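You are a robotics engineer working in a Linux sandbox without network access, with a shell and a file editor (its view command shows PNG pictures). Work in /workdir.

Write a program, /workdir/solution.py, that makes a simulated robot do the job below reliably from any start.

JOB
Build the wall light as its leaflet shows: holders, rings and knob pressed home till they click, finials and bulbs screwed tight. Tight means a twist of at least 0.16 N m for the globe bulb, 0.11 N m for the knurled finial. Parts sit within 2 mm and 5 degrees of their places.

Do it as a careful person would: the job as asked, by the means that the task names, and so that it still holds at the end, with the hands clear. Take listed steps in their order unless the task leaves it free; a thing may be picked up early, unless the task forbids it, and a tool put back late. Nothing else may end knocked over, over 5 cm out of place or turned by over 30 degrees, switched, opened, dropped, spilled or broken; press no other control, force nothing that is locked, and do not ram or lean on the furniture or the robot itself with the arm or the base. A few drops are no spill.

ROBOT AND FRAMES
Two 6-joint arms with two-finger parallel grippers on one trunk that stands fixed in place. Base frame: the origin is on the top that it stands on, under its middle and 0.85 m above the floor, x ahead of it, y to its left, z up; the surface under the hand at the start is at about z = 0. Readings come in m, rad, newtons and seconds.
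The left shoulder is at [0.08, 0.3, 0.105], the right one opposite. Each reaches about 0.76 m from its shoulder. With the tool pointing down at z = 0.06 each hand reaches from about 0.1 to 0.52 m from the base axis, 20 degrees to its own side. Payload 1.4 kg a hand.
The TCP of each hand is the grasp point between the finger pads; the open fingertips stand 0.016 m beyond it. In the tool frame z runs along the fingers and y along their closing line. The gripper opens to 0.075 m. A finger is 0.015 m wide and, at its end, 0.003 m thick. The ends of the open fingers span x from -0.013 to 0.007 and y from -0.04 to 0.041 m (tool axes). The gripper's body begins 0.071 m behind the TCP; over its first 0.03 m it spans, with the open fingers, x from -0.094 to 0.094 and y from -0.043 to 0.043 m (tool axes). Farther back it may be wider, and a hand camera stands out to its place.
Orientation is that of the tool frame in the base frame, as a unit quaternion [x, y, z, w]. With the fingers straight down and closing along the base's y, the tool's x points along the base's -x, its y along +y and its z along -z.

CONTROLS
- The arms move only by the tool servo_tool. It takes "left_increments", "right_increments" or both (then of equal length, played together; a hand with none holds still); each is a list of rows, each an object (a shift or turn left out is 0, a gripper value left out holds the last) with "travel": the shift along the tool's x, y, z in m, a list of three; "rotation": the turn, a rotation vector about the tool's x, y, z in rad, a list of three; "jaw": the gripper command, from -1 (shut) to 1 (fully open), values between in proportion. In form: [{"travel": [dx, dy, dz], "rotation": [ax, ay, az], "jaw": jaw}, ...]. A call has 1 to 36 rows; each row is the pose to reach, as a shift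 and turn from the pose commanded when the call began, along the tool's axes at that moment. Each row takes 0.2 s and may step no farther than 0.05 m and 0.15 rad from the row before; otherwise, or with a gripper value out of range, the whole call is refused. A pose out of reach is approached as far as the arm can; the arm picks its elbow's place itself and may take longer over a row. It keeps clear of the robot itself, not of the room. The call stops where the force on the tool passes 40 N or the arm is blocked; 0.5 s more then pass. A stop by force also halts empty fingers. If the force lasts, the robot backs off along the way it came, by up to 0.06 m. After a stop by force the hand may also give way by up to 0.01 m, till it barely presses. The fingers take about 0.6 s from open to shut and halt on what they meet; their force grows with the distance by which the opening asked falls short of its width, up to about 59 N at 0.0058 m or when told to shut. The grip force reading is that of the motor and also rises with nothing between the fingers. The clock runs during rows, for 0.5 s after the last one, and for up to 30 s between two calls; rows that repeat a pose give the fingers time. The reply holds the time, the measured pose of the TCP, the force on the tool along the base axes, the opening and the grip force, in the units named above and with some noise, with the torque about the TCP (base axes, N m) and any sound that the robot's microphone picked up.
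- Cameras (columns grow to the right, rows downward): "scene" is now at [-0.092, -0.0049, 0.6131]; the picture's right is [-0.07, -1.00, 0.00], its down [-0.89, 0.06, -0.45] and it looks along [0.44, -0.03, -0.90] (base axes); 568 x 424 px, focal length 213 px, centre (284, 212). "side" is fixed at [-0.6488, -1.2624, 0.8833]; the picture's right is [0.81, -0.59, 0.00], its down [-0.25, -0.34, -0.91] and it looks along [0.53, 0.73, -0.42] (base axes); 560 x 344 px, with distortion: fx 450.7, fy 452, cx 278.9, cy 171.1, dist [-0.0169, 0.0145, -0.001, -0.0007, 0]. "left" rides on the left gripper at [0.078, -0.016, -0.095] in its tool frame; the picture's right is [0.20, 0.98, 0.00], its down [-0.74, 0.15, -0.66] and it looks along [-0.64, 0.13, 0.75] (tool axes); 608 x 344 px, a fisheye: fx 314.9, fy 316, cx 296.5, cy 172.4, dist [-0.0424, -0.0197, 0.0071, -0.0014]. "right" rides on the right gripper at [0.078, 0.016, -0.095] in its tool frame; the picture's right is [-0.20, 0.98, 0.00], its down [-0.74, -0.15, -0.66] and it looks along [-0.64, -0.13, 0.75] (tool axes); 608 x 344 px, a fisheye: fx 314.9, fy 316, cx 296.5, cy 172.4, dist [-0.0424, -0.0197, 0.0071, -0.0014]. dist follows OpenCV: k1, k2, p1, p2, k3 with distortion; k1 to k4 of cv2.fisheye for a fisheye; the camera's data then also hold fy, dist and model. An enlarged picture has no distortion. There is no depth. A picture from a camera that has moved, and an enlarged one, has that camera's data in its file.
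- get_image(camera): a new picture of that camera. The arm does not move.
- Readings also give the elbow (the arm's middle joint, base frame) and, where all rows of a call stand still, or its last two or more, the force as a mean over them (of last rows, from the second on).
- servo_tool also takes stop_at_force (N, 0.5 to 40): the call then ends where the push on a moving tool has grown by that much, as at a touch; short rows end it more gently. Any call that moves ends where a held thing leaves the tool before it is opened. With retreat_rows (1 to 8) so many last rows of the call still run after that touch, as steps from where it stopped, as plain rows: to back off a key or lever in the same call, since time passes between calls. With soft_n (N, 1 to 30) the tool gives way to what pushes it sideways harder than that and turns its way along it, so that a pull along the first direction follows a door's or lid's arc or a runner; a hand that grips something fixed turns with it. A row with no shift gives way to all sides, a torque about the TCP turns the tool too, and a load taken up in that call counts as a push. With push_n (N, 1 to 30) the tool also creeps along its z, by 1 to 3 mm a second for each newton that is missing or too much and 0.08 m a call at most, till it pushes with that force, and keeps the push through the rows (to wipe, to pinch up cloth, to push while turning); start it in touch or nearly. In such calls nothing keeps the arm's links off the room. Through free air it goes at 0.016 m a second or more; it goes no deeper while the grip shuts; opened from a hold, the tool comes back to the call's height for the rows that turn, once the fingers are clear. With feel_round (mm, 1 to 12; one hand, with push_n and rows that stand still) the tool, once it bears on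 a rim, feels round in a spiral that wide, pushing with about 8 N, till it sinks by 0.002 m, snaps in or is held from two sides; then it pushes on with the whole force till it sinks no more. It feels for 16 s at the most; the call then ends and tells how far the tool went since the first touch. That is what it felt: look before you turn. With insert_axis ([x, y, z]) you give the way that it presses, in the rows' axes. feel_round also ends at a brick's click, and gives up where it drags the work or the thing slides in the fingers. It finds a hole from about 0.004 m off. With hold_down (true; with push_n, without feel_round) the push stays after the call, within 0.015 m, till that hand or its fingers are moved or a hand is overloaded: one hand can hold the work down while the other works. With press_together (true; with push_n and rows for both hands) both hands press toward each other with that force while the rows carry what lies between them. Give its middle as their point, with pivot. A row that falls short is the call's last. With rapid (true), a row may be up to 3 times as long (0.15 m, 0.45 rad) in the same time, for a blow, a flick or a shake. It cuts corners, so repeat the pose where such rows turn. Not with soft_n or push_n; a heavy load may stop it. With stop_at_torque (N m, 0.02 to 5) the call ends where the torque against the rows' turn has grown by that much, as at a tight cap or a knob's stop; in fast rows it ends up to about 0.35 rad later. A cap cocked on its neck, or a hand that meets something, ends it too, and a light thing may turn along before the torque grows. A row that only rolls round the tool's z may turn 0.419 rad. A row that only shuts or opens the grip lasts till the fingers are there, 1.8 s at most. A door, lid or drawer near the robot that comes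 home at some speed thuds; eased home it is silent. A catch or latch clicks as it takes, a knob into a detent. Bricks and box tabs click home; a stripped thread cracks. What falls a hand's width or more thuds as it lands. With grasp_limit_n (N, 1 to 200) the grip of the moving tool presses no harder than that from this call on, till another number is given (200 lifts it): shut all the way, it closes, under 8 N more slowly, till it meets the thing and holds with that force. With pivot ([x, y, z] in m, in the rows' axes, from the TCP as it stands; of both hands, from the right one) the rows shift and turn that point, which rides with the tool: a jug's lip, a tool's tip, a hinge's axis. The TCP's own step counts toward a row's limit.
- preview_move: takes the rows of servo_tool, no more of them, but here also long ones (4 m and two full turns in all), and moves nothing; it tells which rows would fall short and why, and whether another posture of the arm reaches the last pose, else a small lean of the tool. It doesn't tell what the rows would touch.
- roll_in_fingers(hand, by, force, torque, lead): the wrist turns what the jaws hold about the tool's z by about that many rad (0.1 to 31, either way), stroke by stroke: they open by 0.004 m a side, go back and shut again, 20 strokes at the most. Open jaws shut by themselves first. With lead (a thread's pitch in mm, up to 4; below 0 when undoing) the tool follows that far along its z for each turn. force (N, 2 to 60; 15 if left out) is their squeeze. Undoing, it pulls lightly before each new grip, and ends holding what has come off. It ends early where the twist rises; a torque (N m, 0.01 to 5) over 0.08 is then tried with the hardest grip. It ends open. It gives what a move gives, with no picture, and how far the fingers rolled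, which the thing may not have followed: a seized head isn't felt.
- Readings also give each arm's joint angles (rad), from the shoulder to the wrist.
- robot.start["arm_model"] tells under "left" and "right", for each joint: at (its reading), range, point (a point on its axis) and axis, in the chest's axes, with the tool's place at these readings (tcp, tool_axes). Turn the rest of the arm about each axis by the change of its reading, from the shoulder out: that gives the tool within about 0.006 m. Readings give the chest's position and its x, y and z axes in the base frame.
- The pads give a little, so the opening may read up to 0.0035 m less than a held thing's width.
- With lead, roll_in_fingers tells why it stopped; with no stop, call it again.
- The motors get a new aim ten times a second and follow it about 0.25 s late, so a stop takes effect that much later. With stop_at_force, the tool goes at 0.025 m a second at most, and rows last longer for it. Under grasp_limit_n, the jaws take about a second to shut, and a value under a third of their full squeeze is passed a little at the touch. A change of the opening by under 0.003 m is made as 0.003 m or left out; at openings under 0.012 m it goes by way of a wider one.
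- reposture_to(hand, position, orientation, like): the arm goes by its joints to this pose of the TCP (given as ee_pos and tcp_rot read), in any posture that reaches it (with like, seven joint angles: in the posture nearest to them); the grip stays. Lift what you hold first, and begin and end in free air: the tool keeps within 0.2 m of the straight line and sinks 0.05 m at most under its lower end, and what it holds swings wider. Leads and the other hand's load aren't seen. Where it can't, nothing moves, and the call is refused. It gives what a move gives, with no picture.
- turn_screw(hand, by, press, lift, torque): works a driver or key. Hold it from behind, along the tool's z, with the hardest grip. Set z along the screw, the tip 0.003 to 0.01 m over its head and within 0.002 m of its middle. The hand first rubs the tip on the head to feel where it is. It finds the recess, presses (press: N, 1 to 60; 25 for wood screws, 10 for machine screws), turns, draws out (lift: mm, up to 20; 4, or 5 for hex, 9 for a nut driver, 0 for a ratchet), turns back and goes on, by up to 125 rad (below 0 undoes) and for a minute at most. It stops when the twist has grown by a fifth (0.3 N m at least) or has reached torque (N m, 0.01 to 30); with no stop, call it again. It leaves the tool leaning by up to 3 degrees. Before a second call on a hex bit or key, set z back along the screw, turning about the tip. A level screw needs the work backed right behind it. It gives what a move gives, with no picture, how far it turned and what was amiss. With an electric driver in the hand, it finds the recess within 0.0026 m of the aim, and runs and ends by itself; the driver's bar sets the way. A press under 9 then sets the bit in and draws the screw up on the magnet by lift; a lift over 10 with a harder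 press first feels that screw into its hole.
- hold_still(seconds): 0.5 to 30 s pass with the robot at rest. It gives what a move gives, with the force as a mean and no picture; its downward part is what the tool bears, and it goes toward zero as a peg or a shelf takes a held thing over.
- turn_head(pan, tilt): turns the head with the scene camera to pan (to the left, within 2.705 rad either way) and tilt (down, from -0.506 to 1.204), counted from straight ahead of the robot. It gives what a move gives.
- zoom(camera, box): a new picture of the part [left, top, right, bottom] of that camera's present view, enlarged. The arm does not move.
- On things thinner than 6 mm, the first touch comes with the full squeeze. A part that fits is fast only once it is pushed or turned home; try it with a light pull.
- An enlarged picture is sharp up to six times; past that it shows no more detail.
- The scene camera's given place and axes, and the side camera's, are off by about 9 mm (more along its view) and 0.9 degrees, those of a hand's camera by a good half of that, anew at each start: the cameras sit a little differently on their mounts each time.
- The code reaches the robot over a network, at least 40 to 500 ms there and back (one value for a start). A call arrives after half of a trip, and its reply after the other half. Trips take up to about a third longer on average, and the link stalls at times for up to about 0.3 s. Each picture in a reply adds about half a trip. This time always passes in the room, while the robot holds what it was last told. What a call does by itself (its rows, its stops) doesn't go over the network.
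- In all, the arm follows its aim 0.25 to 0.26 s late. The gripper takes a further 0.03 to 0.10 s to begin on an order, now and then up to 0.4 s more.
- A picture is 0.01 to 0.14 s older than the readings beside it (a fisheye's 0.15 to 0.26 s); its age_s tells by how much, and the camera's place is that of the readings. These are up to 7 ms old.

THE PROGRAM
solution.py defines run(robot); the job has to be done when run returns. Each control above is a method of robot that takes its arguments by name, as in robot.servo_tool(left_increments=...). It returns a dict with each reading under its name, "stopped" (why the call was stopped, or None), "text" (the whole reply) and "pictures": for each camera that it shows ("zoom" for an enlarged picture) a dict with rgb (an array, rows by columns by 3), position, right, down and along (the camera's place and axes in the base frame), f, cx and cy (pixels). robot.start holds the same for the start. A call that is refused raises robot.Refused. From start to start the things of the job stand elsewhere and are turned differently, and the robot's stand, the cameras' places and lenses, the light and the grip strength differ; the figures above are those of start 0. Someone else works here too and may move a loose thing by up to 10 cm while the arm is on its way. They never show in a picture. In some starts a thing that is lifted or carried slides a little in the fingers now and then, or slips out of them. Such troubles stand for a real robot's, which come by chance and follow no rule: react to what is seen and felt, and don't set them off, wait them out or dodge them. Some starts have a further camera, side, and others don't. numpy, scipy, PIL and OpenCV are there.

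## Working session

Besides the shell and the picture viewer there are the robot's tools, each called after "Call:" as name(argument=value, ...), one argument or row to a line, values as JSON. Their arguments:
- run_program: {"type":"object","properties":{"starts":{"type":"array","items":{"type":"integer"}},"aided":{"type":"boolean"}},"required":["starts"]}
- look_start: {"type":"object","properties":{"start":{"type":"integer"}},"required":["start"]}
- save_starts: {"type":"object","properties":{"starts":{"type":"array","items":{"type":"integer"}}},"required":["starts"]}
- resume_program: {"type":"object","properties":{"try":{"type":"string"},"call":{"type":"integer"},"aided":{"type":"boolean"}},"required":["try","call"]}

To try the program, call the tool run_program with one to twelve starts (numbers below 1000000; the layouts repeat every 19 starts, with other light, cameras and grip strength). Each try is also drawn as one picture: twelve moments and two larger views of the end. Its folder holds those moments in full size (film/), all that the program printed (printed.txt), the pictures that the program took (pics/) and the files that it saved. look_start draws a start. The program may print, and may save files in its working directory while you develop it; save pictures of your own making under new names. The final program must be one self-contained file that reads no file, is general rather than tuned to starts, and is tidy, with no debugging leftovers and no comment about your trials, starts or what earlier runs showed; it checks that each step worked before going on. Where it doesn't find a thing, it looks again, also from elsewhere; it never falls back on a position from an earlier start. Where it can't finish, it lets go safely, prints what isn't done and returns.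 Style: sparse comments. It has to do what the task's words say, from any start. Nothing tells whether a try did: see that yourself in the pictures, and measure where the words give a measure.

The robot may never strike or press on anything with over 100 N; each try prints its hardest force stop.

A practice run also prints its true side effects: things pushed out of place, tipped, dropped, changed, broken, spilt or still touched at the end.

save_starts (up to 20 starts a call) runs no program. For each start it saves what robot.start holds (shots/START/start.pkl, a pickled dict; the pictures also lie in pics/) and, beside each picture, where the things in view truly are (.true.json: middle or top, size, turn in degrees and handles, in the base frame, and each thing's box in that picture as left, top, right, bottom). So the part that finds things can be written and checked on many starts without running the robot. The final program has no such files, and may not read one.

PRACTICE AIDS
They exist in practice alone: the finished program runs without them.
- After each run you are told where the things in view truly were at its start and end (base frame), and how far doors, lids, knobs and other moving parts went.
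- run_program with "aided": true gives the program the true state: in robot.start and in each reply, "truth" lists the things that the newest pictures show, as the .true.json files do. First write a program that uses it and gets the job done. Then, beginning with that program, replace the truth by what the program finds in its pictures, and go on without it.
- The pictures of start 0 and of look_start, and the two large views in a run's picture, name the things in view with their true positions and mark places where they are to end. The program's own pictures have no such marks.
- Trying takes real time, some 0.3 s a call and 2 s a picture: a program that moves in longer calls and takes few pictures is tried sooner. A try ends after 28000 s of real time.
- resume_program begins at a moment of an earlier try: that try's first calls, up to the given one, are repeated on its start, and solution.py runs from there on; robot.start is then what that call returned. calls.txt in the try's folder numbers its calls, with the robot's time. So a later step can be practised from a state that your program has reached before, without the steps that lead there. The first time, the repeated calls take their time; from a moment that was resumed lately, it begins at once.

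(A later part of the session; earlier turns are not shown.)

```bash
cd /workdir && cat src/c_parts.py src/d_arm.py
```

```text
# ------------------------------------------------------------------- parts

MM = 0.001
SEATS, STUDS, SHAFT = [(x, 0.013) for x in (-0.08, 0.0, 0.08)], [(x, 0.013) for x in (-0.04, 0.04)], (0.0, -0.033)
TRAY_FLOOR, SLAB_TOP, SEAT_FLOOR, SEAT_TOP, SHAFT_TOP, BOX_TOP, STUD_TOP = 0.005, 0.02, 0.0225, 0.032, 0.0345, 0.041, 0.053


def mm(*v):
    return np.array(v, float) * MM


def board_shape(covered=False):
    s = Shape().block(mm(-135, -50, 4), mm(135, 50, 18)).block(mm(-133, -48, 2), mm(133, 48, 20))
    for e in (-75, -45, -15, 15, 45, 75):
        out, up = 0.002 * math.cos(e * RAD), 0.002 * math.sin(e * RAD)
        s.oblong(0.133 + out, 0.048 + out, (0.018 if e > 0 else 0.004) + up, -GREEN, trim=0.006,
                 between=((e - 15) * RAD, (e + 15) * RAD))
    s.circle(0.0138, 0.0218, GREEN, SHAFT).oblong(0.116, 0.024, 0.0204, BLUE, 0.013)
    if covered:
        return s.block(mm(-116, -11, 0), mm(116, 37, 41))
    s.oblong(0.116, 0.024, BOX_TOP, BLUE, 0.013).oblong(0.113, 0.021, BOX_TOP, -BLUE, 0.013)
    for y in (-9.5, 35.5):
        s.block(mm(-116, y - 1.5, 0), mm(116, y + 1.5, 41))
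    for x in (-114.5, 114.5):
        s.block(mm(x - 1.5, -11, 0), mm(x + 1.5, 37, 41))
    for at in SEATS:
        s.circle(0.016, SEAT_TOP, -GREY, at).circle(0.0132, SEAT_TOP, GREY, at).tube(0.0132, 0.016, 0, SEAT_TOP, at)
        s.circle(0.0078, SEAT_FLOOR, WARM, at, 32).circle(0.0051, SEAT_FLOOR, -WARM, at, 24)
    return s


def finger_shape(gap):
    s = Shape()
    for k in (-1, 1):
        p = lambda x, y, z: (x * MM, k * (y * MM + gap / 2), z * MM)
        s.line(p(6, 2.94, 12.8), p(5.9, 7.63, -13.2), -k * EY, -GREY, 0.0011)
        s.line(p(5.9, 7.63, -13.2), p(5.9, 19.2, -40.8), -k * EY, -GREY, 0.0011)
        s.line(p(6, -0.28, 12.8), p(4.7, 2.16, -40.8), k * EY, -GREY, 0.0013, k * EY)
        s.line(p(5, -0.28, 13.8), p(-7.3, -0.41, 10.9), k * EY, -GREY, 0.0011, -k * EY)
        s.line(p(-7.3, -0.41, 10.9), p(-49.5, 2.42, -30.8), k * EY, -GREY, 0.002, -k * EY)
        s.line(p(6, 0.2, 13.8), p(6, 2.4, 13.8), -EZ, -GREY, 0.0003)
    return s


def finger_hulls(gap):
    """The corners of convex pieces that cover the fingers."""
    levels = [(15, -9, -1.2, 3.8), (-13, -33, -0.2, 8.6), (-60, -80, 1.5, 29)]
    return [np.array([(x * MM, k * (y * MM + gap / 2), z * MM) for z, back, inner, outer in levels[i:i + 2]
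                      for x in (back, 6.5) for y in (inner, outer)]) for i in (0, 1) for k in (-1, 1)]


class Kind:
    """A round part: z runs up its axis from its foot and drums (r, low, high) bound it. It is taken at the height
    grip, where it is width wide, with the fingertips one of the depths beyond that."""

    def __init__(self, name, count, tint, shape, drums, grip, width, depths, bore=0.0, lies=(), squeeze=30):
        self.name, self.count, self.tint, self.shape, self.squeeze, self.lies = name, count, tint, shape, squeeze, lies
        self.drums, self.depths, (self.grip, self.width, self.bore) = mm(*drums), mm(*depths), mm(grip, width, bore)
        self.radius, self.height = self.drums[:, 0].max(), self.drums[:, 2].max()
        self.middle = self.grip if name in ('bulb', 'finial') else self.height / 2
        around = np.array([heading(a) for a in np.arange(16) * math.pi / 8])
        self.rim = np.concatenate([r * around + EZ * z for r, low, high in self.drums for z in (low, high)])
        self.flesh = ((self.radius + self.bore) / 2 * around + EZ * self.height * 0.7 if bore else
                      np.concatenate([0.4 * r * around[::4] + EZ * (low + s * (high - low))
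                                      for r, low, high in self.drums for s in (0.3, 0.7) if r > 0.5 * self.radius]))

    def resting(self, xy, floor, tilt=0.0, yaw=0.0):
        """Its pose on a floor, with its middle over xy."""
        T = along_axis(heading(yaw) * math.sin(tilt) + EZ * math.cos(tilt), (*xy, 0)) @ shift(z=-self.middle)
        return shift(z=floor - apply(T, self.rim)[:, 2].min()) @ T

    def centre(self, T):
        return apply(T, EZ * self.middle)

    def spread(self, T, side, up, turn, tilt):
        """Twists for a shift, a turn about the vertical and a tilt, all about its middle."""
        return adjoint(inv(T) @ pose(p=self.centre(T))) * vec(side, side, up, tilt, tilt, turn)


def bulb_shape():
    a = np.linspace(-1.03, math.pi / 2, 12)
    s = Shape().outline(mm((7.9, 17), (12.3, 29.4)), BLUE).outline(np.c_[0.024 * np.cos(a), 0.05 + 0.024 * np.sin(a)], BLUE)
    s.circle(0.0079, 0.017, ANY, n=30, side=1).outline(mm((0, 1), (7.7, 1), (7.7, 17)), ANY, step=0.0028)
    return s.ball(0.0238, 0.05).tube(0, 0.0079, 0.001, 0.03)


def plate_shape():
    s = Shape().oblong(0.12, 0.028, 0.016, ANY).block(mm(-120, -28, 0), mm(120, 28, 16))
    for x in (-0.08, 0, 0.08):
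        s.circle(0.0131, 0.016, ANY, (x, 0), 60)
    return s.circle(0.0032, 0.016, ANY, (-0.04, 0), 16).circle(0.0032, 0.016, ANY, (0.04, 0), 16)


HOLDER = Kind('holder', 3, 'white', Shape().outline(mm((0, 0), (10.8, 0), (12.5, 1.7), (12.5, 50.6), (0, 50.6)), BLUE)
              .circle(0.0088, 0.0497, -BLUE, n=36, face=1).tube(0, 0.0125, 0.0017, 0.0497),
              [(12.5, 0, 50.6)], 38, 25, (10, 7, 4), lies=(90,))
FINIAL = Kind('finial', 2, 'shiny', Shape().outline(mm((0, 0), (6.9, 0), (6.9, 10), (4.9, 10), (4.9, 19.2), (8.85, 19.6),
                                                       (8.85, 30), (6.7, 32), (0, 32)), WARM, step=0.0008)
              .circle(0.00885, 0.03, ANY, n=40, side=1).tube(0, 0.0069, 0, 0.01).tube(0, 0.0049, 0, 0.032)
              .tube(0, 0.0088, 0.02, 0.03), [(7, 0, 10), (5, 10, 19), (9, 19, 32)], 25, 17.7, (6, 4, 2.5), lies=(84,))
ROSETTE = Kind('rosette', 3, 'shiny', Shape().outline(mm((0, 0), (21.95, 0), (21.95, 8.7), (19.1, 11.9), (0, 11.9)), WARM)
               .circle(0.02195, 0.0087, ANY, n=80, side=1).circle(0.0131, 0.0119, ANY, n=60, face=1)
               .tube(0.0131, 0.02195, 0, 0.0087), [(22, 0, 12)], 5.5, 44, (3.5, 2, 0.5), bore=13.1)
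SHADE = Kind('shade', 3, 'amber', Shape().outline(mm((0, 0), (25, 0), (29, 13.2), (0, 13.2)), ORANGE)
             .circle(0.0132, 0, -ORANGE, n=60, side=-1).circle(0.0132, 0.002, -ORANGE, n=60, side=1),
             [(26.2, 0, 5), (27.7, 5, 10), (29, 10, 14)], 12, 58, (8, 6, 4), bore=13.2, squeeze=14)
RING = Kind('ring', 3, 'black', Shape().outline(mm((0, 0), (16.85, 0), (16.85, 15.8), (0, 15.8)), -GREY)
            .circle(0.0128, 0.0158, ANY, n=60, face=1).circle(0.01685, 0.0158, ANY, n=70, side=1)
            .tube(0.0128, 0.01685, 0, 0.0158), [(17, 0, 16)], 11, 33.7, (4.5, 3, 1.5), bore=12.8)
BULB = Kind('bulb', 3, 'white', bulb_shape(), [(8, 0, 17), (11, 17, 28), (18, 29, 66), (22.5, 41.5, 58.5), (24, 49, 51),
                                               (9, 60, 73)], 50, 48, (13, 9, 6), lies=(71, 90), squeeze=18)
KNOB = Kind('knob', 1, 'black', Shape().outline(mm((0, 0), (10.9, 0), (10.9, 16.7), (9.8, 18), (0, 18)), -GREY, step=0.0008)
            .circle(0.0109, 0.0167, ANY, n=50, side=1).tube(0, 0.0108, 0, 0.0167), [(11, 0, 18)], 11, 21.8, (6, 4, 2),
            lies=(90,))
PLATE = Kind('plate', 1, None, plate_shape(), [(28, 0, 16)], 10, 56, (6, 4), squeeze=35)
CUP = Shape().circle(0.0118, 0.0153, GREY, n=60, side=1).circle(0.0089, 0.0153, -GREY, n=50).tube(0.0089, 0.0118, 0, 0.0153)
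PLATE.rim = mm(*[(x, y, z) for x in range(-120, 121, 15) for y in (-28, 28) for z in (0, 16)])
ROUND_KINDS = SHADE, BULB, RING, ROSETTE, HOLDER, FINIAL, KNOB
BOARD = board_shape()
# half sizes and posts (x, y, radius, height) of the tray with the pegs and the tray with the cups
TRAYS = [(mm(125, 135), mm((29, -40, 2, 9), (29, 40, 2, 9))), (mm(125, 125), mm(*[(79, y, 12, 16) for y in (-84, 0, 84)]))]


def share(view, tint, points):
    uv = view.project(points)
    ij = uv[view.usable(uv)].round().astype(int)
    return view.tint(tint)[ij[:, 1], ij[:, 0]].mean() if len(ij) else 0.0


def silhouette(view, kind, T):
    return cv2.convexHull(view.project(apply(T, kind.rim)).clip(-4000, 4000).astype(np.int32))


def colour_score(view, kind, T):
    """Is the part's colour there, and does it end where the part does?"""
    if not kind.tint:
        return 1.0
    centre = kind.centre(T)
    sight = unit(centre - view.T[:3, 3])
    flat = apply(T, kind.rim) - centre
    flat -= np.outer(flat @ sight, sight)
    ways = apply(along_axis(sight, 0), [heading(a) for a in np.arange(24) * math.pi / 12])
    halo = centre + ways * ((ways @ flat.T).max(1) + 0.004)[:, None]
    inside, outside = share(view, kind.tint, apply(T, kind.flesh)), share(view, kind.tint, halo)
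    return min(1, 0.2 + 1.3 * inside) * min(1, 1.25 - outside)


def slide(view, shape, T, reach):
    """The best edge score of a shape near T, and the picture shift that gives it."""
    trace = Trace(view, shape, inv(view.T) @ T, clip=False)
    pick = np.linspace(0, len(trace.uv) - 1, 70).astype(int)
    ways = np.round(np.arctan2(trace.normal[pick, 1], trace.normal[pick, 0]) / (math.pi / 8)).astype(int) % 16
    n = int(reach / 2) + 1
    total = np.zeros((2 * n + 1, 2 * n + 1), np.int32)
    for (u, v), way, cue in zip(((trace.uv[pick] + 1) / 2).astype(int) - n, ways, trace.cues[pick]):
        patch = view.response(cue, 2)[way, max(v, 0):max(0, v + 2 * n + 1), max(u, 0):max(0, u + 2 * n + 1)]
        total[max(-v, 0):max(-v, 0) + patch.shape[0], max(-u, 0):max(-u, 0) + patch.shape[1]] += patch
    v, u = np.unravel_index(cv2.blur(total, (2, 2)).argmax(), total.shape)
    return total[v, u] / (255 * len(pick)), 2 * vec(u - n - 0.5, v - n - 0.5)


def mouth_end(view, T):
    """1 where a lying holder's dark mouth is at the top of T, -1 where it is at the foot, 0 where no end is in sight."""
    for end, z in ((1, HOLDER.height - 0.001), (-1, 0.001)):
        face = apply(T, [EZ * z + 0.004 * heading(a) for a in range(6)])
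        if end * T[:3, 2] @ unit(view.T[:3, 3] - face[0]) > 0.2 and view.usable(view.project(face)).all():
            return -end if share(view, 'white', face) + share(view, 'wood', face) > 0.5 else end
    return 0


def rest_fit(view, kind, T, side=0.002, cover=(), tries=300):
    """The fit of a part that rests near T, with a score that also counts its colour."""
    lying = T[2, 2] < 0.9
    tilt = (0.15 if kind is BULB else 0.06) if lying else 0.05 if kind is BULB else 0.004
    turn = 0.15 if lying else 0.03 if kind is PLATE else 1e-4
    if kind is BULB and not lying:
        cover = [*cover, (CUP, inv(view.T) @ T)]
    fit = find(view, kind.shape, T, kind.spread(T, side, 0.0015, turn, tilt), cover, tries, best=2)
    end = mouth_end(view, fit.T) if fit and kind is HOLDER and lying else 1
    if end < 0:
        T = fit.T @ shift(z=kind.height) @ pose(rot(EX * math.pi))
        fit = find(view, kind.shape, T, kind.spread(T, 0.001, 0.0015, 0.03, 0.03), cover, 0)
    if fit:
        fit.sure = end != 0
        fit.kind, fit.score = kind, fit.quality * colour_score(view, kind, fit.T)
    return fit


def spot(view, kind, floor, allowed, taken, most=8):
    """Fits of the parts of a kind in a view; floor(xy) is the height they rest on, allowed(xy) where they may be."""
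    px = view.f / norm(view.on_level(view.size / 2, 0.01) - view.T[:3, 3])
    k = max(1, int(px / 1250))
    small = view.layers.setdefault(k, view.reduced(k))
    grid = np.stack(np.meshgrid(*(np.arange(0, n, 4) for n in small.size)), -1)
    region = allowed(small.on_level(grid, min(kind.radius, kind.middle))[..., :2]) & (small.rays(grid) @ small.T[2, :3] < 0)
    region = cv2.resize(region.astype(np.uint8), small.blocked.shape[::-1], interpolation=cv2.INTER_NEAREST)
    mask = (small.tint(kind.tint) * region * (small.blocked == 0)).astype(np.float32)
    for other, T in taken:
        cv2.fillConvexPoly(mask, silhouette(small, other, T), 0)
        cv2.polylines(mask, [silhouette(small, other, T)], True, 0, 5)
    size = px / k * max(kind.radius, 0.4 * kind.height if kind is not BULB else 0)
    turns = 8 if kind is KNOB else 16
    postures = [(t * RAD, n * 2 * math.pi / turns) for t in kind.lies for n in range(turns)]

    def placed(uv, tilt, yaw):
        height = kind.centre(kind.resting((0, 0), 0, tilt, yaw))[2]
        level = floor(small.on_level(uv, height + 0.003)[:2])
        return kind.resting(small.on_level(uv, height + level)[:2], level, tilt, yaw)

    found = []
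    for _ in range(most):
        density = cv2.blur(cv2.blur(mask, (int(1.6 * size) | 1,) * 2), (int(size) | 1,) * 2)
        _, peak, _, uv = cv2.minMaxLoc(density)
        if peak < 0.12:
            break
        trials = [(*slide(small, kind.shape, placed(uv, *p), 0.7 * size + 4), p) for p in [(0, 0)] + postures]
        trials = [t for t in trials[:1] + sorted(trials[1:], key=lambda t: -t[0])[:3] if t[0] > 0.3]
        fits = [rest_fit(small, kind, placed(uv + move, *p)) for _, move, p in trials]
        fits = [f for f in fits if f and f.score > 0.35 and allowed(kind.centre(f.T)[:2])]
        fits = [rest_fit(view, kind, f.T, 0.001, tries=0) if k > 1 else f for f in fits]
        fit = max(filter(None, fits), key=lambda f: f.score, default=None)
        cv2.circle(mask, uv, int(0.9 * size), 0, -1)
        if fit and fit.score > 0.35:
            cv2.fillConvexPoly(mask, silhouette(small, kind, fit.T), 0)
            cv2.polylines(mask, [silhouette(small, kind, fit.T)], True, 0, 5)
            found.append(fit)
    return found


def plan_match(view, channels, z, patches, yaws, best=3, near=None):
    """Poses at which a pattern of (channel, worth, x, y, half x, half y) patches best matches the bench seen from above."""
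    cell = 0.004
    xs, ys = np.arange(-0.05, 0.62, cell), np.arange(-0.8, 0.95, cell)
    cells = np.stack(np.meshgrid(xs, ys, [z], indexing='ij'), -1)[:, :, 0]
    uv = view.project(cells)
    maps = [np.where(view.usable(uv), sample(c.astype(np.float32), uv), np.float32(0.4)) for c in channels]
    offsets = np.stack(np.meshgrid(*[np.arange(-42, 43) * cell] * 2, indexing='ij'), -1)
    inside = (cells[..., 0] > 0.12) & (cells[..., 0] < 0.46) & (near(cells[..., :2]) if near else True)
    found = []
    for yaw in yaws:
        local, kernels = offsets @ rot(EZ * yaw)[:2, :2], np.zeros((len(maps), 85, 85), np.float32)
        for channel, worth, x, y, half_x, half_y in patches:
            patch = (abs(local - (x, y)) <= (half_x, half_y)).all(-1)
            kernels[channel] += worth * patch / patch.sum()
        _, value, _, (j, i) = cv2.minMaxLoc(sum(cv2.filter2D(m, -1, k) for m, k in zip(maps, kernels)), np.uint8(inside))
        found.append((value, shift(xs[i], ys[j]) @ spin(yaw)))
    return [T for _, T in sorted(found, key=lambda f: -f[0])[:best]]


def board_guesses(view):
    bare = view.tint('wood') | view.tint('green')
    channels = bare, view.tint('white'), ~(bare | view.tint('white') | view.tint('black'))
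    patches = [(0, -1, 0, 0, 0.133, 0.048), (1, 1, 0, 0.013, 0.115, 0.022), (2, 1, 0, -0.033, 0.13, 0.014),
               (2, 0.25, 0.126, 0, 0.007, 0.046), (2, 0.25, -0.126, 0, 0.007, 0.046),
               (0, 0.3, 0, -0.068, 0.13, 0.01), (0, 0.3, 0, 0.068, 0.13, 0.01)]
    return plan_match(view, channels, 0.026, patches, np.arange(0, 360, 6) * RAD, 6)


def tray_guess(view, half, near):
    a, b = half
    patches = [(0, 1, 0, 0, a, b), (1, -1, 0, 0, a, b)] + [
        (c, w, *p) for c, w in ((0, -0.2), (1, 0.1)) for s in (-1, 1)
        for p in ((s * (a + 0.012), 0, 0.01, b), (0, s * (b + 0.012), a, 0.01))]
    return plan_match(view, (view.tint('green'), view.tint('wood')), 0.006, patches, np.arange(-24, 25, 3) * RAD, 1, near)[0]


def tray_shape(half):
    return Shape().oblong(*half, 0.007, vec(-1.6, 1.3, 0), trim=0.005)


def plate_guesses(view, near):
    channels = ~(view.tint('wood') | view.tint('green')) | view.tint('white'), view.tint('black') | view.tint('green')
    patches = [(0, 1, 0, 0, 0.118, 0.026), (0, -0.3, 0, 0.046, 0.12, 0.008), (0, -0.3, 0, -0.046, 0.12, 0.008),
               (1, -1, 0, 0, 0.118, 0.026)] + [(1, 0.4, x, 0, 0.009, 0.009) for x in (-0.08, 0, 0.08)]
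    return plan_match(view, channels, 0.02, patches, np.arange(0, 180, 5) * RAD, 3, near)


# -------------------------------------------------------------------- arms

class Trouble(Exception):
    pass


def fisheye_pixel(lens, d):
    r = math.hypot(d[0], d[1]) + 1e-9
    a = math.atan2(r, d[2])
    a *= 1 + sum(k * a ** (2 * i + 2) for i, k in enumerate(lens['dist']))
    return vec(lens['f'] * a * d[0] / r + lens['cx'], lens['fy'] * a * d[1] / r + lens['cy'])


class Arm:
    """Moves one arm in true coordinates; its reading errors are learnt with its own camera."""
    PLAY = vec(2.6, 0.7, 0.5, 0.7, 0.8, 1.2) * 1e-3
    DRAG = vec(4, 6, 7.5, 5.5, 5, 5) * 1e-3
    STIFF = vec(80, 80, 80, 10, 10, 10)
    # joint offsets, sag per N m, the mount's twist and the camera's twist
    USUAL = np.r_[np.zeros(6), 0, 6e-4, 1.5e-3, 4.5e-3, 0.011, 0, 0, 0, -0.004, 0, -0.014, 0, np.zeros(6)]
    DOUBT = np.r_[0.012, 0.012, 0.016, 0.05, 0.035, 0.04, 1e-6, 4e-4, 1.5e-3, 2e-3, 3e-3, 1e-6,
                  0.015, 0.011, 0.005, 0.007, 0.009, 0.01, 0.004, 0.004, 0.006, 0.006, 0.006, 0.004]

    def __init__(self, robot, name):
        self.robot, self.name = robot, name
        self.chain = Chain(robot.start['arm_model'][name], vec(*robot.start['chest position']))
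        self.lens = robot.start['pictures'][name]
        self.q, self.slack, self.bias = None, np.zeros(6), np.zeros(6)
        self.held, self.hold, self.gap, self.heard, self.refused = None, None, 0.075, '', []
        self.note(robot.start)
        self.command = self.chain.fk(self.q)
        self.plain_eye = inv(self.command) @ camera_pose(self.lens)
        self.sights, self.cov, self.wood = [], np.diag(self.DOUBT ** 2), WOOD
        self.adopt(self.USUAL.copy())

    def adopt(self, x):
        self.x = x
        self.mount = pose(p=self.chain.base) @ twist(x[12:18]) @ pose(p=-self.chain.base)
        self.unmount, self.eye = inv(self.mount), twist(x[18:]) @ self.plain_eye
        self.foot = shift(*apply(self.mount, self.chain.base)[:2])

    def note(self, reply):
        get = lambda key: reply[f'{self.name}_{key}']
        q = self.chain.ik(pose(Rotation.from_quat(get('tcp_rot')).as_matrix(), get('ee_pos')))
        self.moved_to(vec(*get('joint angles'))[self.chain.used] if q is None else q)
        self.reply, self.opening = reply, get('opening')
        self.force, self.torque = vec(*get('ft_force')), vec(*get('ft_torque'))

    def moved_to(self, q):
        if self.q is not None:
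            self.slack = np.clip(self.slack + (q - self.q) / (self.PLAY + 0.001), -1, 1)
        self.q = q

    def bent(self, q, slack=0.0):
        return q + self.x[:6] + self.x[6:12] * self.chain.weight(q) - self.PLAY * slack

    def pose_at(self, q, slack=0.0):
        return self.mount @ self.chain.fk(self.bent(q, slack))

    @property
    def tool(self):
        return self.pose_at(self.q, self.slack)

    def solve(self, T, margin=0.03):
        """The joint readings at which the tool is truly at T, or None."""
        q = self.chain.ik(self.unmount @ T)
        if q is None or self.chain.margin(q - self.x[:6]) < margin - 0.02:
            return None
        q = q - self.x[:6]
        q = q - self.x[6:12] * self.chain.weight(q)
        return q if self.chain.margin(q) >= margin else None

    def sensitivity(self, q, slack=0.0):
        """The camera's pose and its twist, about the origin, for each number of the model."""
        points, axes, T = self.chain.axes(self.bent(q, slack))
        joints = adjoint(self.mount) @ np.c_[np.cross(points, axes), axes].T
        T = self.mount @ T
        return T @ self.eye, np.c_[joints, joints * self.chain.weight(q),
                                   adjoint(self.mount @ pose(p=self.chain.base)), adjoint(T)]

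    def learn(self, fit, T=None):
        """Refits the model with one more sight of a thing at T, or of the fingers."""
        floor = vec(4, 4, 4, 30, 20, 15) * 1e-4 if T is not None else vec(4, 2, 5, 20, 20, 20) * 1e-4
        weight = np.linalg.inv(4 * np.linalg.inv(fit.info + np.eye(6)) + np.diag(floor ** 2))
        self.sights.append((fit.view.q, fit.view.slack, fit.C, T, weight))
        for _ in range(3):
            H, b = np.diag(self.DOUBT ** -2.0), (self.USUAL - self.x) / self.DOUBT ** 2
            for q, slack, C, T, weight in self.sights:
                if T is None:
                    error, A = untwist(self.eye @ C), np.eye(6, 24, 18)
                else:
                    camera, A = self.sensitivity(q, slack)
                    error, A = untwist(inv(T) @ camera @ C), adjoint(inv(T)) @ A
                H, b = H + A.T @ weight @ A, b - A.T @ weight @ error
            self.cov = np.linalg.inv(H)
            self.adopt(self.x + self.cov @ b)

    def look(self, point, radius):
        """An enlarged picture of the ball round point, with the fingers masked."""
        d = apply(inv(self.tool @ self.eye), point)
        centre = np.clip(fisheye_pixel(self.lens, d), (12, 4), (596, 340))
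        half = min(max(self.lens['f'] * math.atan(radius / norm(d)), 50), 210)
        size = np.minimum((half, 0.6 * half), np.minimum(centre, vec(608, 344) - centre))
        box = [int(round(v)) for v in np.r_[centre - size, centre + size]]
        view = View(self.robot.zoom(camera=self.name, box=box)['pictures']['zoom'])
        q = self.chain.ik(view.told @ inv(self.plain_eye))
        if q is not None:
            self.moved_to(q)
        view.q, view.slack, view.wood = self.q, self.slack, self.wood
        view.T, A = self.sensitivity(self.q, self.slack)
        repeat = adjoint(self.tool) * vec(4, 4, 4, 15, 15, 15) * 1e-4
        view.cov = A @ self.cov @ A.T + repeat @ repeat.T
        for corners in finger_hulls(self.opening):
            view.block(apply(view.T @ inv(self.eye), corners))
        return view

    def load(self):
        """Points of what the fingers hold, in the tool's frame, as balls of no size."""
        if self.held:
            return np.c_[apply(self.hold, self.held.kind.rim), np.zeros(len(self.held.kind.rim))]

    def play(self, poses, gap=None, **options):
        """Plays commanded poses, given as the arm reads them; tells why it stopped, if it did."""
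        if gap is not None:
            self.gap = min(max(gap, 0.0), 0.075)
        for first in range(0, len(poses), 36):
            batch, rows = poses[first:first + 36], []
            for T in batch:
                v = untwist(inv(self.command) @ T).round(7)
                rows.append({'travel': v[:3].tolist(), 'rotation': v[3:].tolist()})
                if gap is not None:
                    rows[-1]['jaw'] = self.gap / 0.0375 - 1
            reply = self.robot.servo_tool(**{self.name + '_increments': rows}, **options)
            self.command = batch[-1]
            self.note(reply)
            self.heard += reply['text'].lower()
            stopped = reply['stopped'] or ('out of reach' if 'out of reach' in reply['text'] else None)
            if stopped:
                self.relax()
                return stopped
        return None

    def relax(self):
        """Commands the pose that the arm is in."""
        self.command = self.chain.fk(self.q + self.bias)
        try:
            self.note(self.robot.reposture_to(hand=self.name, position=self.command[:3, 3].tolist(), orientation=Rotation
                                              .from_matrix(self.command[:3, :3]).as_quat().tolist()))
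        except self.robot.Refused:
            pass

    def spaced(self, path, pace, turn=0.14):
        """Rows along joint waypoints, easing in and out."""
        path = [self.chain.ik(self.command)] + list(path)
        fine = np.array([path[0]] + [a + (b - a) * s for a, b in zip(path, path[1:])
                                     for s in np.linspace(0, 1, 2 + int(abs(b - a).max() / 0.02))[1:]])
        poses = [self.chain.fk(q) for q in fine]
        steps = [max(norm(B[:3, 3] - A[:3, 3]) / pace, norm(rot_of(A, B)) / turn) for A, B in zip(poses, poses[1:])]
        done = np.r_[0, np.cumsum(steps)] + 1e-9 * np.arange(len(poses))
        widths = [0.5] + [1] * math.ceil(done[-1] - 1.4) + [0.6, 0.3] if done[-1] > 1.4 else [1] * math.ceil(done[-1])
        marks = np.cumsum(widths) / sum(widths) * done[-1]
        return [self.chain.fk([np.interp(m, done, column) for column in fine.T]) for m in marks]

    def follow(self, path, rest=1, **options):
        """Runs through joint waypoints, leading the last one by the joints' drag."""
        last = path[-1] - ([self.q] + path)[-2]
        way = np.where(abs(last) > 0.03, np.sign(last), 0)
        self.slack = np.where(way, way, self.slack)
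        rows = self.spaced(path[:-1] + [path[-1] + self.bias + self.DRAG * way], 0.04)
        stopped = self.play(rows + rows[-1:] * rest, **options)
        return stopped or self.arrived(path[-1], way, 0.7)

    def arrived(self, goal, way, gain):
        """Learns the sag from a move through free air, unless something has held the arm back."""
        if abs(goal - self.q).max() > 0.06:
            self.relax()
            return 'held back'
        self.bias = (self.bias + gain * abs(way) * (goal - self.q)).clip(-0.04, 0.04)
        return None

    def glide(self, *poses, pace=0.012, turn=0.14, push=0.0, free=True, rest=1, **options):
        """Moves in straight lines through true poses, leading each joint by its drag; push presses down at the end."""
        start, at, path, way = self.tool, self.q, [], np.zeros(6)
        for goal in poses:
            count = 1 + int(max(norm(goal[:3, 3] - start[:3, 3]) / 0.008, norm(rot_of(start, goal)) / 0.06))
            for k in range(count):
                want = self.solve(blend(start, goal, (k + 1) / count), 0.0)
                if want is None:
                    return 'out of reach'
                want = want + self.PLAY * self.slack
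                want = want + self.PLAY * (np.clip(self.slack + (want - self.q) / 0.001, -1, 1) - self.slack)
                way = np.where(abs(want - at) > 0.0008, np.sign(want - at), 0)
                path.append(want + self.bias + self.DRAG * way)
                at = np.where(way, want, at)
            start = goal
        if push:
            path.append(path[-1] - push * self.chain.jacobian(want)[2] / self.STIFF)
        rows = self.spaced(path, pace, turn)
        stopped = self.play(rows + rows[-1:] * rest, **options)
        return stopped or (self.arrived(want, way, 0.6) if free else None)

    def settle(self, T, tolerance, point=0 * EZ, tries=4):
        """Brings a point of the tool to within tolerance, sideways, of where it is at T."""
        for _ in range(tries):
            off = apply(self.tool, point) - apply(T, point)
            if norm(off[:2]) < tolerance and abs(off[2]) < 0.0015 and norm(rot_of(self.tool, T)) < 0.008:
                break
            self.glide(T, rest=0)

    def grip(self, squeeze):
        self.play([self.command] * 2, 0.0, grasp_limit_n=squeeze)

    def open(self, gap):
        if abs(gap - self.gap) > 0.002:
            self.play([self.command], gap)
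```

```bash
cd /workdir && cat src/e_space.py src/f_bench.py src/g_survey.py
```

```text
# --------------------------------------------------------------- clearance

def solid(T, half, round_xy=0.0, round_all=0.0, weight=1.0, wall=2.0):
    """A rounded box or tube; the gap to it counts weight times, so that floors may be neared."""
    return np.r_[T[:3, :3].ravel(), T[:3, 3], half, round_xy, round_all, weight, wall / 2]


def slab(T, low, high, weight=1.0):
    return solid(T @ pose(p=(vec(*low) + high) / 2), (vec(*high) - low) / 2, weight=weight)


def drum(T, r, low, high, weight=1.0, wall=2.0):
    return solid(T @ shift(z=(low + high) / 2), (0, 0, (high - low) / 2), r, 0, weight, wall)


def rod(a, b, r):
    return solid(along_axis(b - a + 1e-9, (a + b) / 2), (0, 0, norm(b - a) / 2), 0, r)


def finger_points():
    points = []
    for z in (15.5, 12, 8, 3, -4, -13, -22, -33, -46, -60):
        back = np.interp(z, (-60, -45, 15.5), (-94, -62, -10))
        thick = np.interp(z, (-60, -41, -13, 13), (27, 19.5, 7.8, 3.2))
        for x in np.linspace(back, 6.5, 4 + int((6.5 - back) / 20)):
            points += [(x, y, z, np.interp(z, (-60, -13, 8), (8, 2.5, 0))) for y in (0, thick)]
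    return mm(*points)


FINGER = finger_points()
HAND = mm(*[(x, y, -86, 15) for x in (-80, -56, -32, -8) for y in (-29, 0, 29)],
          *[(-44, 0, z, 36) for z in (-122, -150, -178)], *[(x, 0, -122 + 0.1 * x, 15) for x in (5, 25, 45, 65)],
          (88, -14, -112, 19), (88, 14, -112, 19))


class Space:
    """Solids to keep clear of."""
    FAR = 0.04

    def __init__(self, solids):
        s = np.array(solids, np.float32)
        self.turn, self.centre, self.half = s[:, :9].reshape(-1, 3, 3), s[:, 9:12], s[:, 12:15]
        self.round_xy, self.round_all, self.weight, self.wall = s[:, 15:].T
        size = self.half + self.round_all[:, None] + np.outer(self.round_xy, (1, 1, 0))
        size = (abs(self.turn) @ size[..., None])[..., 0] + self.FAR
        self.low, self.high = self.centre - size, self.centre + size

    def gap(self, balls):
        """The least gap to any of these balls (x, y, z, radius), up to FAR."""
        p, r = balls[:, :3].astype(np.float32), balls[:, 3:].astype(np.float32)
        near = np.flatnonzero(((p + r).max(0) > self.low).all(1) & ((p - r).min(0) < self.high).all(1))
        if not len(near):
            return self.FAR
        d = abs((p - self.centre[near, None]) @ self.turn[near]) - self.half[near, None]
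        x, y, z = d[..., 0], d[..., 1], d[..., 2]
        flat = np.hypot(np.maximum(x, 0), np.maximum(y, 0)) + np.minimum(np.maximum(x, y), 0) - self.round_xy[near, None]
        flat = abs(flat + self.wall[near, None]) - self.wall[near, None]
        d = np.hypot(np.maximum(flat, 0), np.maximum(z, 0)) + np.minimum(np.maximum(flat, z), 0) - r.T
        return min(self.FAR, float(((d.min(1) - self.round_all[near]) * self.weight[near]).min()))

    def hand_gap(self, arm, q, opening, load=None):
        """The gap round the arm at q, with load's balls (in the tool's frame) in its fingers."""
        shoulder, elbow, wrist, centre, T = arm.chain.frames(q + arm.x[:6])
        T, links = arm.mount @ T, apply(arm.mount, [shoulder, elbow, wrist, centre])
        tips = FINGER + (0, opening / 2, 0, 0)
        balls = np.concatenate([HAND, tips, tips * (1, -1, 1, 1)] + ([] if load is None else [load]))
        balls[:, :3] = apply(T, balls[:, :3])
        upper = links[1] - links[0]
        d = balls[:, :3] - links[0]
        d -= np.outer(np.clip(d @ upper / (upper @ upper), 0, 1), upper)
        own = (np.linalg.norm(d, axis=1) - balls[:, 3]).min() - 0.04
        fore = [np.r_[links[2] + s * (links[1] - links[2]), 0.04] for s in (0, 0.3, 0.6)]
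        return min(own, self.gap(balls[len(HAND):]), self.gap(np.r_[balls[:len(HAND)], fore]))


def arm_solids(arm):
    shoulder, elbow, wrist, centre, T = arm.chain.frames(arm.q + arm.x[:6])
    p, T = apply(arm.mount, [shoulder, elbow, wrist, centre]), arm.mount @ T
    return [rod(a, b, 0.045) for a, b in zip(p, p[1:])] + [
        slab(T, mm(-94, -62, -170), mm(8, 62, -45)), slab(T, mm(-62, -58, -45), mm(8, 58, 16)),
        slab(T, mm(0, -35, -135), mm(107, 35, -93))]


def tucked(waist):
    return vec(waist, -0.1, 1.55, 1.3, math.pi / 2, 0)


def route(arm, space, goal, opening, load=None, margin=0.02):
    """Joint waypoints from where the arm is to goal, or None."""
    start, levers = arm.q, vec(0.4, 0.45, 0.35, 0.24, 0.2, 0.12)
    length = lambda a, b: norm((a - b) * levers)
    ends = [(q, min(margin, space.hand_gap(arm, q, opening, load)) - 0.001) for q in (start, goal)]
    known = {}

    def clear(a, b):
        key = a.tobytes(), b.tobytes()
        if key not in known:
            steps = np.linspace(0, 1, 2 + int(length(a, b) / 0.008))
            known[key] = all(
                space.hand_gap(arm, q, opening, load) >= min(margin, *(g + 0.2 * length(q, e) for e, g in ends))
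                for q in (a + s * (b - a) for s in np.r_[steps[::7], steps]))
        return known[key]

    def exits(q):
        T = arm.pose_at(q)
        lifts = [arm.solve(S) for h in (0.03, 0.07) for S in (shift(z=h) @ T, T @ shift(z=-h))]
        raised = [q - vec(0, a, b, 0, 0, 0) for a, b in ((0.12, 0), (0.28, 0), (0, 0.2), (0.15, 0.3))]
        return [q] + [v for v in lifts + raised + [tucked(q[0])] if arm.chain.margin(v) > 0.02]

    rng = np.random.default_rng(0)
    outs, ins = exits(start), exits(goal)
    middles = [tucked((start[0] + goal[0]) / 2) + rng.normal(size=6) * (0.3, 0.3, 0.3, 0.3, 0.4, 0.7) for _ in range(8)]
    paths = [[start, a, b, goal] for a in outs for b in ins]
    detours = [[start, a, m, b, goal] for m in middles if arm.chain.margin(m) > 0.05 for a in outs for b in ins]
    for group in (paths, detours):
        for path in sorted(group, key=lambda p: sum(length(a, b) + 0.01 * (a is not b) for a, b in zip(p, p[1:]))):
            if all(a is b or clear(a, b) for a, b in zip(path, path[1:])):
                return [b for a, b in zip(path, path[1:]) if a is not b]
    return None


# ------------------------------------------------------------------- bench

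def levelled(T, z=0.0):
    return shift(T[0, 3], T[1, 3], z) @ spin(math.atan2(T[1, 0], T[0, 0]))


def within(T, half, xy):
    return (abs((np.asarray(xy) - T[:2, 3]) @ T[:2, :2]) < half).all(-1)


class Thing:
    """A part; place is its pose on the board once it is fitted."""

    def __init__(self, fit):
        self.kind, self.place, self.sure = fit.kind, None, False
        self.seen(fit)

    def seen(self, fit):
        self.T, self.score, self.sharpness = fit.T, fit.score, fit.view.f / norm(fit.C[:3, 3])
        self.sure = self.sure or fit.sure

    @property
    def fitted(self):
        return self.place is not None

    @property
    def centre(self):
        return self.kind.centre(self.T)

    @property
    def upright(self):
        return self.T[2, 2] > 0.9

    def solids(self):
        if self.kind is PLATE:
            return [slab(self.T, mm(-120, -28, 0), mm(120, 28, 16), 2)]
        if self.kind is BULB:
            return [drum(self.T, 0.01, 0, 0.03), solid(self.T @ shift(z=0.05), (0, 0, 0), 0, 0.024)]
        return [drum(self.T, *d, wall=0.003 if self.kind is SHADE else 2.0) for d in self.kind.drums]


class Bench:
    """What is known of the bench: the board, the trays and the parts, in the frame that the board anchors."""

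    def __init__(self, robot, arms):
        self.robot, self.arms = robot, arms
        self.lens = robot.start['pictures']['scene']
        self.fix, self.wood, self.cov = np.eye(4), WOOD, np.zeros((6, 6))
        self.board, self.trays, self.things, self.surveyed = None, [], [], False

    def look(self, point=None, radius=0.0):
        """A picture from the head, enlarged round point."""
        if point is None:
            view = View(self.robot.get_image(camera='scene')['pictures']['scene'])
        else:
            d = apply(inv(self.fix @ camera_pose(self.lens)), point)
            centre = np.clip(self.lens['f'] * d[:2] / d[2] + (self.lens['cx'], self.lens['cy']), 30, (538, 394))
            size = np.minimum(self.lens['f'] * radius / d[2] * vec(1.34, 1), np.minimum(centre, vec(568, 424) - centre))
            box = [int(round(v)) for v in np.r_[centre - size, centre + size]]
            view = View(self.robot.zoom(camera='scene', box=box)['pictures']['zoom'])
        view.T, view.cov, view.wood = self.fix @ view.told, self.cov, self.wood
        self.mask(view)
        return view

    def mask(self, view, own=None):
        """Blocks out the robot."""
        view.block([0 * EZ], 0.066)
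        for arm in self.arms:
            shoulder, elbow, wrist, centre, T = arm.chain.frames(arm.q + arm.x[:6])
            links, T = apply(arm.mount, [arm.chain.base - 0.08 * EZ, shoulder, elbow, wrist, centre]), arm.mount @ T
            for k, radius in enumerate((0.045, 0.038, 0.05, 0.045)[:2 if arm is own else 4]):
                view.block(links[k:k + 2], radius + 0.004)
            if arm is not own:
                view.block(apply(T, np.r_[HAND[:, :3], mm((0, 45, 10), (0, -45, 10))]), 0.028)

    def find_board(self):
        """Finds the board from the head, and corrects that camera's pose by it."""
        wide = self.look()
        colour = wide.wood_colour()
        self.wood = wide.wood = self.wood if colour is None else colour
        seen, fits = [], []
        for T in board_guesses(wide):
            if all(norm(T[:3, 3] - p) > 0.06 for p in seen):
                seen.append(T[:3, 3])
                view = self.look(T[:3, 3], 0.17)
                spread = np.diag((0.012, 0.012, 0.008, 0.02, 0.02, 0.06))
                fits += filter(None, [find(view, BOARD, G, spread, tries=8000) for G in (T, T @ shift(y=0.026) @ spin(math.pi))])
                if any(f.quality > 0.6 for f in fits):
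                    break
        fit = max(fits, key=lambda f: f.quality, default=None)
        if not fit or fit.quality < 0.45:
            return False
        doubt = adjoint(fit.view.T) * vec(0.005, 0.005, 0.008, 0.008, 0.008, 0.008)
        prior, A = doubt @ doubt.T, adjoint(inv(fit.T))[2:5]
        noise = 4 * np.linalg.inv(fit.info + np.eye(6))[2:5, 2:5] + np.diag(vec(1, 4, 2) ** 2) * 1e-6
        gain = prior @ A.T @ np.linalg.inv(A @ prior @ A.T + noise)
        step = twist(-gain @ untwist(inv(levelled(fit.T)) @ fit.T)[2:5])
        self.fix, self.board = step @ self.fix, levelled(step @ fit.T)
        doubt = adjoint(self.board) * vec(0.001, 0.001, 0.0015, 0.004, 0.004, 0.002)
        self.cov = doubt @ doubt.T
        wide.T = self.fix @ wide.told
        self.find_trays(wide)
        return True

    def find_trays(self, wide):
        self.trays = []
        for side, (half, posts) in zip((1, -1), TRAYS):
            T = tray_guess(wide, half, lambda xy: side * (xy[..., 1] - self.board[1, 3]) > 0.1)
            fit = find(self.look(T[:3, 3], 0.16), tray_shape(half), T, np.diag((0.008, 0.008, 1e-4, 1e-4, 1e-4, 0.04)))
            self.trays.append((levelled(fit.T) if fit and fit.quality > 0.25 else T, half, posts))
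        self.back = max(T[0, 3] + half[0] for T, half, _ in self.trays)
        self.ends = self.trays[1][0][1, 3] - self.trays[1][1][1], self.trays[0][0][1, 3] + self.trays[0][1][1]

    def floor(self, xy):
        return TRAY_FLOOR if any(within(T, half, xy) for T, half, _ in self.trays) else 0.0

    def open_ground(self, xy):
        """Where loose parts may lie."""
        x, y = xy[..., 0], xy[..., 1]
        return ((x > -0.01) & (x < self.back + np.where(abs(y - self.board[1, 3]) < 0.17, 0.025, 0.005))
                & (y > self.ends[0] - np.where(x < 0.18, 0.06, 0.005)) & (y < self.ends[1] + np.where(x < 0.25, 0.06, 0.02))
                & ~within(self.board, (0.135, 0.05), xy) & ~sum(within(arm.foot, (0.045, 0.105), xy) for arm in self.arms).astype(bool))

    def move_board(self, T):
        self.board = T
        for thing in self.things:
            if thing.fitted:
                thing.T = T @ thing.place

    def assembly(self):
        """The board's shape with what is fitted to it."""
        fitted = [t for t in self.things if t.fitted]
        shape = board_shape(any(t.kind is PLATE for t in fitted))
        for thing in fitted:
            shape.add(thing.kind.shape, *thing.place[:3, 3])
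        return shape

    def loose(self, kind=None):
        return [t for t in self.things if not t.fitted and kind in (None, t.kind)]

    def missing(self):
        return [k for k in (PLATE, *ROUND_KINDS) if sum(t.kind is k and t.score > 0.55 for t in self.things) < k.count]

    def take_in(self, view, kinds, near=None, reach=0.0):
        """Adds the parts that a view shows; of two that claim one place, the better or closer seen stays."""
        allowed = lambda xy: self.open_ground(xy) & (near is None or np.linalg.norm(xy - near[:2], axis=-1) < reach)
        found = []
        if PLATE in kinds:
            fits = [rest_fit(view, PLATE, shift(z=self.floor(T[:2, 3])) @ T, 0.008, tries=2000)
                    for T in plate_guesses(view, allowed)]
            found += sorted((f for f in fits if f and f.score > 0.45), key=lambda f: -f.score)[:1]
        for kind in (k for k in ROUND_KINDS if k in kinds):
            taken = [(t.kind, t.T) for t in self.things if t.fitted or (t.kind not in kinds and t.score > 0.55)]
            taken += [(f.kind, f.T) for f in found if f.score > 0.65 or f.kind is PLATE]
            found += spot(view, kind, self.floor, allowed, taken)
        for fit in sorted(found, key=lambda f: f.score):
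            new = Thing(fit)
            rivals = [t for t in self.loose() if self.clash(t, new)]
            if all(new.score + 0.15 * math.log(new.sharpness / t.sharpness) > t.score for t in rivals):
                self.things = [t for t in self.things if t not in rivals] + [new]
        for kind in kinds:
            ranked = sorted((t for t in self.things if t.kind is kind), key=lambda t: -t.score - t.fitted)
            self.things = [t for t in self.things if t not in ranked[kind.count + 1:]]
        return found

    @staticmethod
    def clash(a, b):
        if PLATE in (a.kind, b.kind):
            plate, other = (a, b) if a.kind is PLATE else (b, a)
            return bool(within(plate.T, (0.12, 0.028), other.centre[:2]))
        return norm((a.centre - b.centre)[:2]) < (1.3 if a.kind is b.kind is BULB else 0.8) * (
            a.kind.radius + b.kind.radius) / (1 + (a.kind is b.kind is BULB) / 2)

    def furniture(self):
        """What stands on the bench besides the parts. Appliances stand behind the trays, and other things beside them."""
        world = np.eye(4)
        solids = [rod(0 * EZ, vec(*self.lens['position']), 0.05), drum(world, 0.06, 0, 0.04),
                  slab(world, (0.64, -1, 0), (1, 1, 0.8))]
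        for arm in self.arms:
            solids.append(drum(arm.foot, 0.067, 0, 0.135, 2))
            solids += [slab(arm.foot, mm(-38, -y, 0), mm(38, y, z), 2) for y, z in ((127, 20), (106, 45), (85, 70), (64, 95))]
        if self.board is None:
            return solids + [slab(world, (0.45, -1, 0), (1, 1, 0.2))]
        low, high = self.ends
        solids += [slab(world, (self.back + 0.025, -1, 0), (1, 1, 0.045)),
                   slab(world, (self.back + 0.025, -1, 0), (1, self.trays[0][0][1, 3] - 0.17, 0.1)),
                   slab(world, (self.back + 0.06, -1, 0), (1, 1, 0.1)),
                   slab(world, (self.back + 0.01, -1, 0), (1, low + 0.03, 0.25)),
                   slab(world, (self.back + 0.01, high + 0.03, 0), (1, 1, 0.25)),
                   slab(world, (0.2, -1, 0), (1, low - 0.004, 0.025)), slab(world, (0.2, high + 0.03, 0), (1, 1, 0.03)),
                   slab(world, (-1, high + 0.09, 0), (1, 1, 0.04)),
                   slab(self.board, mm(-135, -50, 0), mm(135, 50, 20), 2),
                   slab(self.board, mm(-116, -11, 0), mm(116, 37, 41), 2),
                   drum(self.board @ shift(*SHAFT), 0.003, 0, SHAFT_TOP)]
        solids += [drum(self.board @ shift(*at), 0.003, 0, STUD_TOP) for at in STUDS]
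        return solids + [drum(T @ shift(x, y), r, 0, TRAY_FLOOR + h, 2) for T, _, posts in self.trays for x, y, r, h in posts]

    def space(self, arm, without=(), others=True):
        """What this arm has to keep clear of; till the parts are known, that is all that is low."""
        solids = [slab(np.eye(4), (-1, -1, -0.1), (1, 1, 0.0 if self.surveyed else 0.085), 4 if self.surveyed else 1)]
        solids += [s for other in self.arms if others and other is not arm for s in arm_solids(other)]
        for T, (a, b), _ in self.trays:
            solids.append(slab(T, (-a, -b, 0), (a, b, TRAY_FLOOR), 4))
            solids += [slab(T @ spin(k * math.pi / 2), (w - 0.004, -d, 0), (w + 0.001, d, 0.012), 3)
                       for k, (w, d) in enumerate(((a, b), (b, a)) * 2)]
        return Space(solids + self.furniture() + [s for t in self.things if t not in without for s in t.solids()])


# ------------------------------------------------------------------ survey

class Surveyor:
    """Gets the arms about, learns their errors and finds the parts."""

    def __init__(self, robot):
        self.robot = robot
        self.arms = [Arm(robot, name) for name in ('left', 'right')]
        self.bench = Bench(robot, self.arms)
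        self.rng, self.busy = np.random.default_rng(0), self.arms[0]

    def travel(self, arm, goal, margin=0.02, gap=None, rest=1):
        """Takes the arm round what is in its way; False where no way is found."""
        load = None if arm.held is None else arm.load()
        space = self.bench.space(arm, [arm.held])
        for least in (margin, margin / 2):
            path = route(arm, space, goal, max(arm.opening, gap or 0), load, least)
            if path:
                return not arm.follow(path, rest=rest, gap=gap)
        return False

    def park(self, arm):
        goal = tucked(-1.6 if arm.name == 'left' else -1.3)
        if abs(arm.q - goal).max() > 0.1 and not self.travel(arm, goal, 0.03):
            raise Trouble(f'the {arm.name} arm finds no way to its rest')

    def make_room(self, arm):
        """Gives this arm its turn; the stops of the other one may have changed its commanded pose."""
        if arm is not self.busy:
            self.park(self.busy)
            self.busy = arm
            arm.relax()

    def stand_over(self, arm, point, distance, axis=None):
        """Goes where the hand's camera sees point over the fingers: steeply, or aslant along an axis."""
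        found = []
        for lean in np.arange(-20, 41, 10) * RAD:
            for yaw in np.arange(24) * math.pi / 12:
                for far in (distance, 1.3 * distance):
                    T = tool_pose(point, yaw, lean) @ pose(p=-arm.eye[:3, 3] - far * vec(-0.37, 0, 0.93))
                    q = arm.solve(T, 0.06)
                    if q is not None:
                        slant = 0 if axis is None else 3 * max(0, 0.5 - abs(T[:3, :3] @ vec(-0.37, 0, 0.93) @ axis))
                        found.append((abs(lean + 0.15) + 2 * far / distance + 0.25 * abs(q - arm.q).max() + slant, q))
        space = self.bench.space(arm)
        clear = (q for _, q in sorted(found, key=lambda f: f[0]) if space.hand_gap(arm, q, 0.075) > 0.02)
        return any(self.travel(arm, q, gap=0.075, rest=2) for q in itertools.islice(clear, 3))

    def view_from_hand(self, arm, point, radius):
        view = arm.look(point, radius)
        self.bench.mask(view, arm)
        return view

    def calibrate(self, arm, sights=11):
        """Looks at the board from the postures that tell most about the arm's errors."""
        bench, rng = self.bench, self.rng
        self.make_room(arm)
        space, centre = bench.space(arm), apply(bench.board, mm(0, 5, 20))
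        postures = []
        for _ in range(20000):
            steep, bearing = rng.uniform(0.1, 0.95), rng.uniform(0, 2 * math.pi)
            sight = heading(bearing) * math.sin(steep) - EZ * math.cos(steep)
            aim = unit((rng.uniform(-0.45, -0.25), rng.uniform(-0.3, 0.3), 1))
            R = rot(sight * rng.uniform(0, 2 * math.pi)) @ between(aim, sight)
            q = arm.solve(pose(R, centre - sight * rng.uniform(0.24, 0.4) - R @ arm.eye[:3, 3]), 0.08)
            if q is not None and space.hand_gap(arm, q, 0.075) > 0.035:
                postures.append((q, adjoint(inv(bench.board)) @ arm.sensitivity(q)[1] / vec(6, 6, 8, 40, 25, 20)[:, None] * 1e4))
                if len(postures) == 200:
                    break
        good, colours = 0, []
        for _ in range(2 * sights):
            if good == sights or not postures:
                break
            worth = [np.linalg.slogdet(np.eye(6) + A @ arm.cov @ A.T)[1] - 0.25 * abs(q - arm.q).max() for q, A in postures]
            if not self.travel(arm, postures.pop(int(np.argmax(worth)))[0], 0.03, gap=0.075, rest=2):
                continue
            view = self.view_from_hand(arm, centre, 0.15)
            fit = find(view, BOARD, bench.board, 1e-4 * np.eye(6), tries=12000 if good < 3 else 2000)
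            log('sight', arm.name, fit and round(fit.quality, 2), fit and untwist(inv(bench.board) @ fit.T) * 1e3)
            if fit and fit.quality > 0.45:
                arm.learn(fit, bench.board)
                colours.append(view.wood_colour())
                good += 1
                if good in (3, 6, 9):
                    self.view_fingers(arm, (0.075, 0.04, 0.015)[good // 3 - 1])
        colours = [c for c in colours if c is not None]
        arm.wood = np.median(colours, 0) if colours else bench.wood
        log('model', arm.name, arm.x * 1e3, arm.wood)
        if good < 5:
            raise Trouble(f'the {arm.name} hand cannot see the board')

    def view_fingers(self, arm, gap):
        if abs(gap - arm.opening) > 0.003:
            arm.play([arm.command] * 4, gap)
        view = arm.look(apply(arm.tool, mm(0, 0, -5)), 0.03 + gap / 2)
        view.blocked[:], view.cov = 0, np.zeros((6, 6))
        fit = find(view, finger_shape(arm.opening), view.T @ inv(arm.eye), np.linalg.cholesky(arm.cov[18:, 18:]) * 1.5)
        log('fingers', fit and round(fit.quality, 2), fit and untwist(arm.eye @ fit.C) * 1e3)
        if fit and fit.quality > 0.5:
            arm.learn(fit)

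    def patches(self):
        """Points that together cover the ground where parts may lie."""
        low, high = self.bench.ends
        return [vec(x, y, 0) for x in (0.33, 0.11) for y in np.linspace(high - 0.11, low + 0.11, 4)]

    def survey(self):
        bench = self.bench
        for arm in self.arms:
            self.park(arm)
        if not any(bench.find_board() for _ in range(3)):
            raise Trouble('the backboard is not to be seen')
        log('board', bench.board[:3, 3], bench.fix, [T[:2] for T, _, _ in bench.trays])
        for arm in self.arms[::-1]:
            self.calibrate(arm)
        self.park(self.arms[0])
        for point in self.patches():
            bench.take_in(bench.look(point, 0.125), (PLATE, *ROUND_KINDS) if point[0] > 0.2 else ROUND_KINDS)
        self.search(self.arms[0])
        bench.surveyed = True

    def search(self, arm):
        """Looks with the hand where the head cannot see, till every part is found."""
        low, high = self.bench.ends
        for x, y in ((0.12, high - 0.07), (0.14, high - 0.22), (0.3, high - 0.08), (0.3, high - 0.2)):
            point = vec(x, y, 0.01)
            if self.stand_over(arm, point, 0.26):
                self.bench.take_in(self.view_from_hand(arm, point, 0.13), (PLATE, *ROUND_KINDS) if x > 0.2 else ROUND_KINDS)
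```

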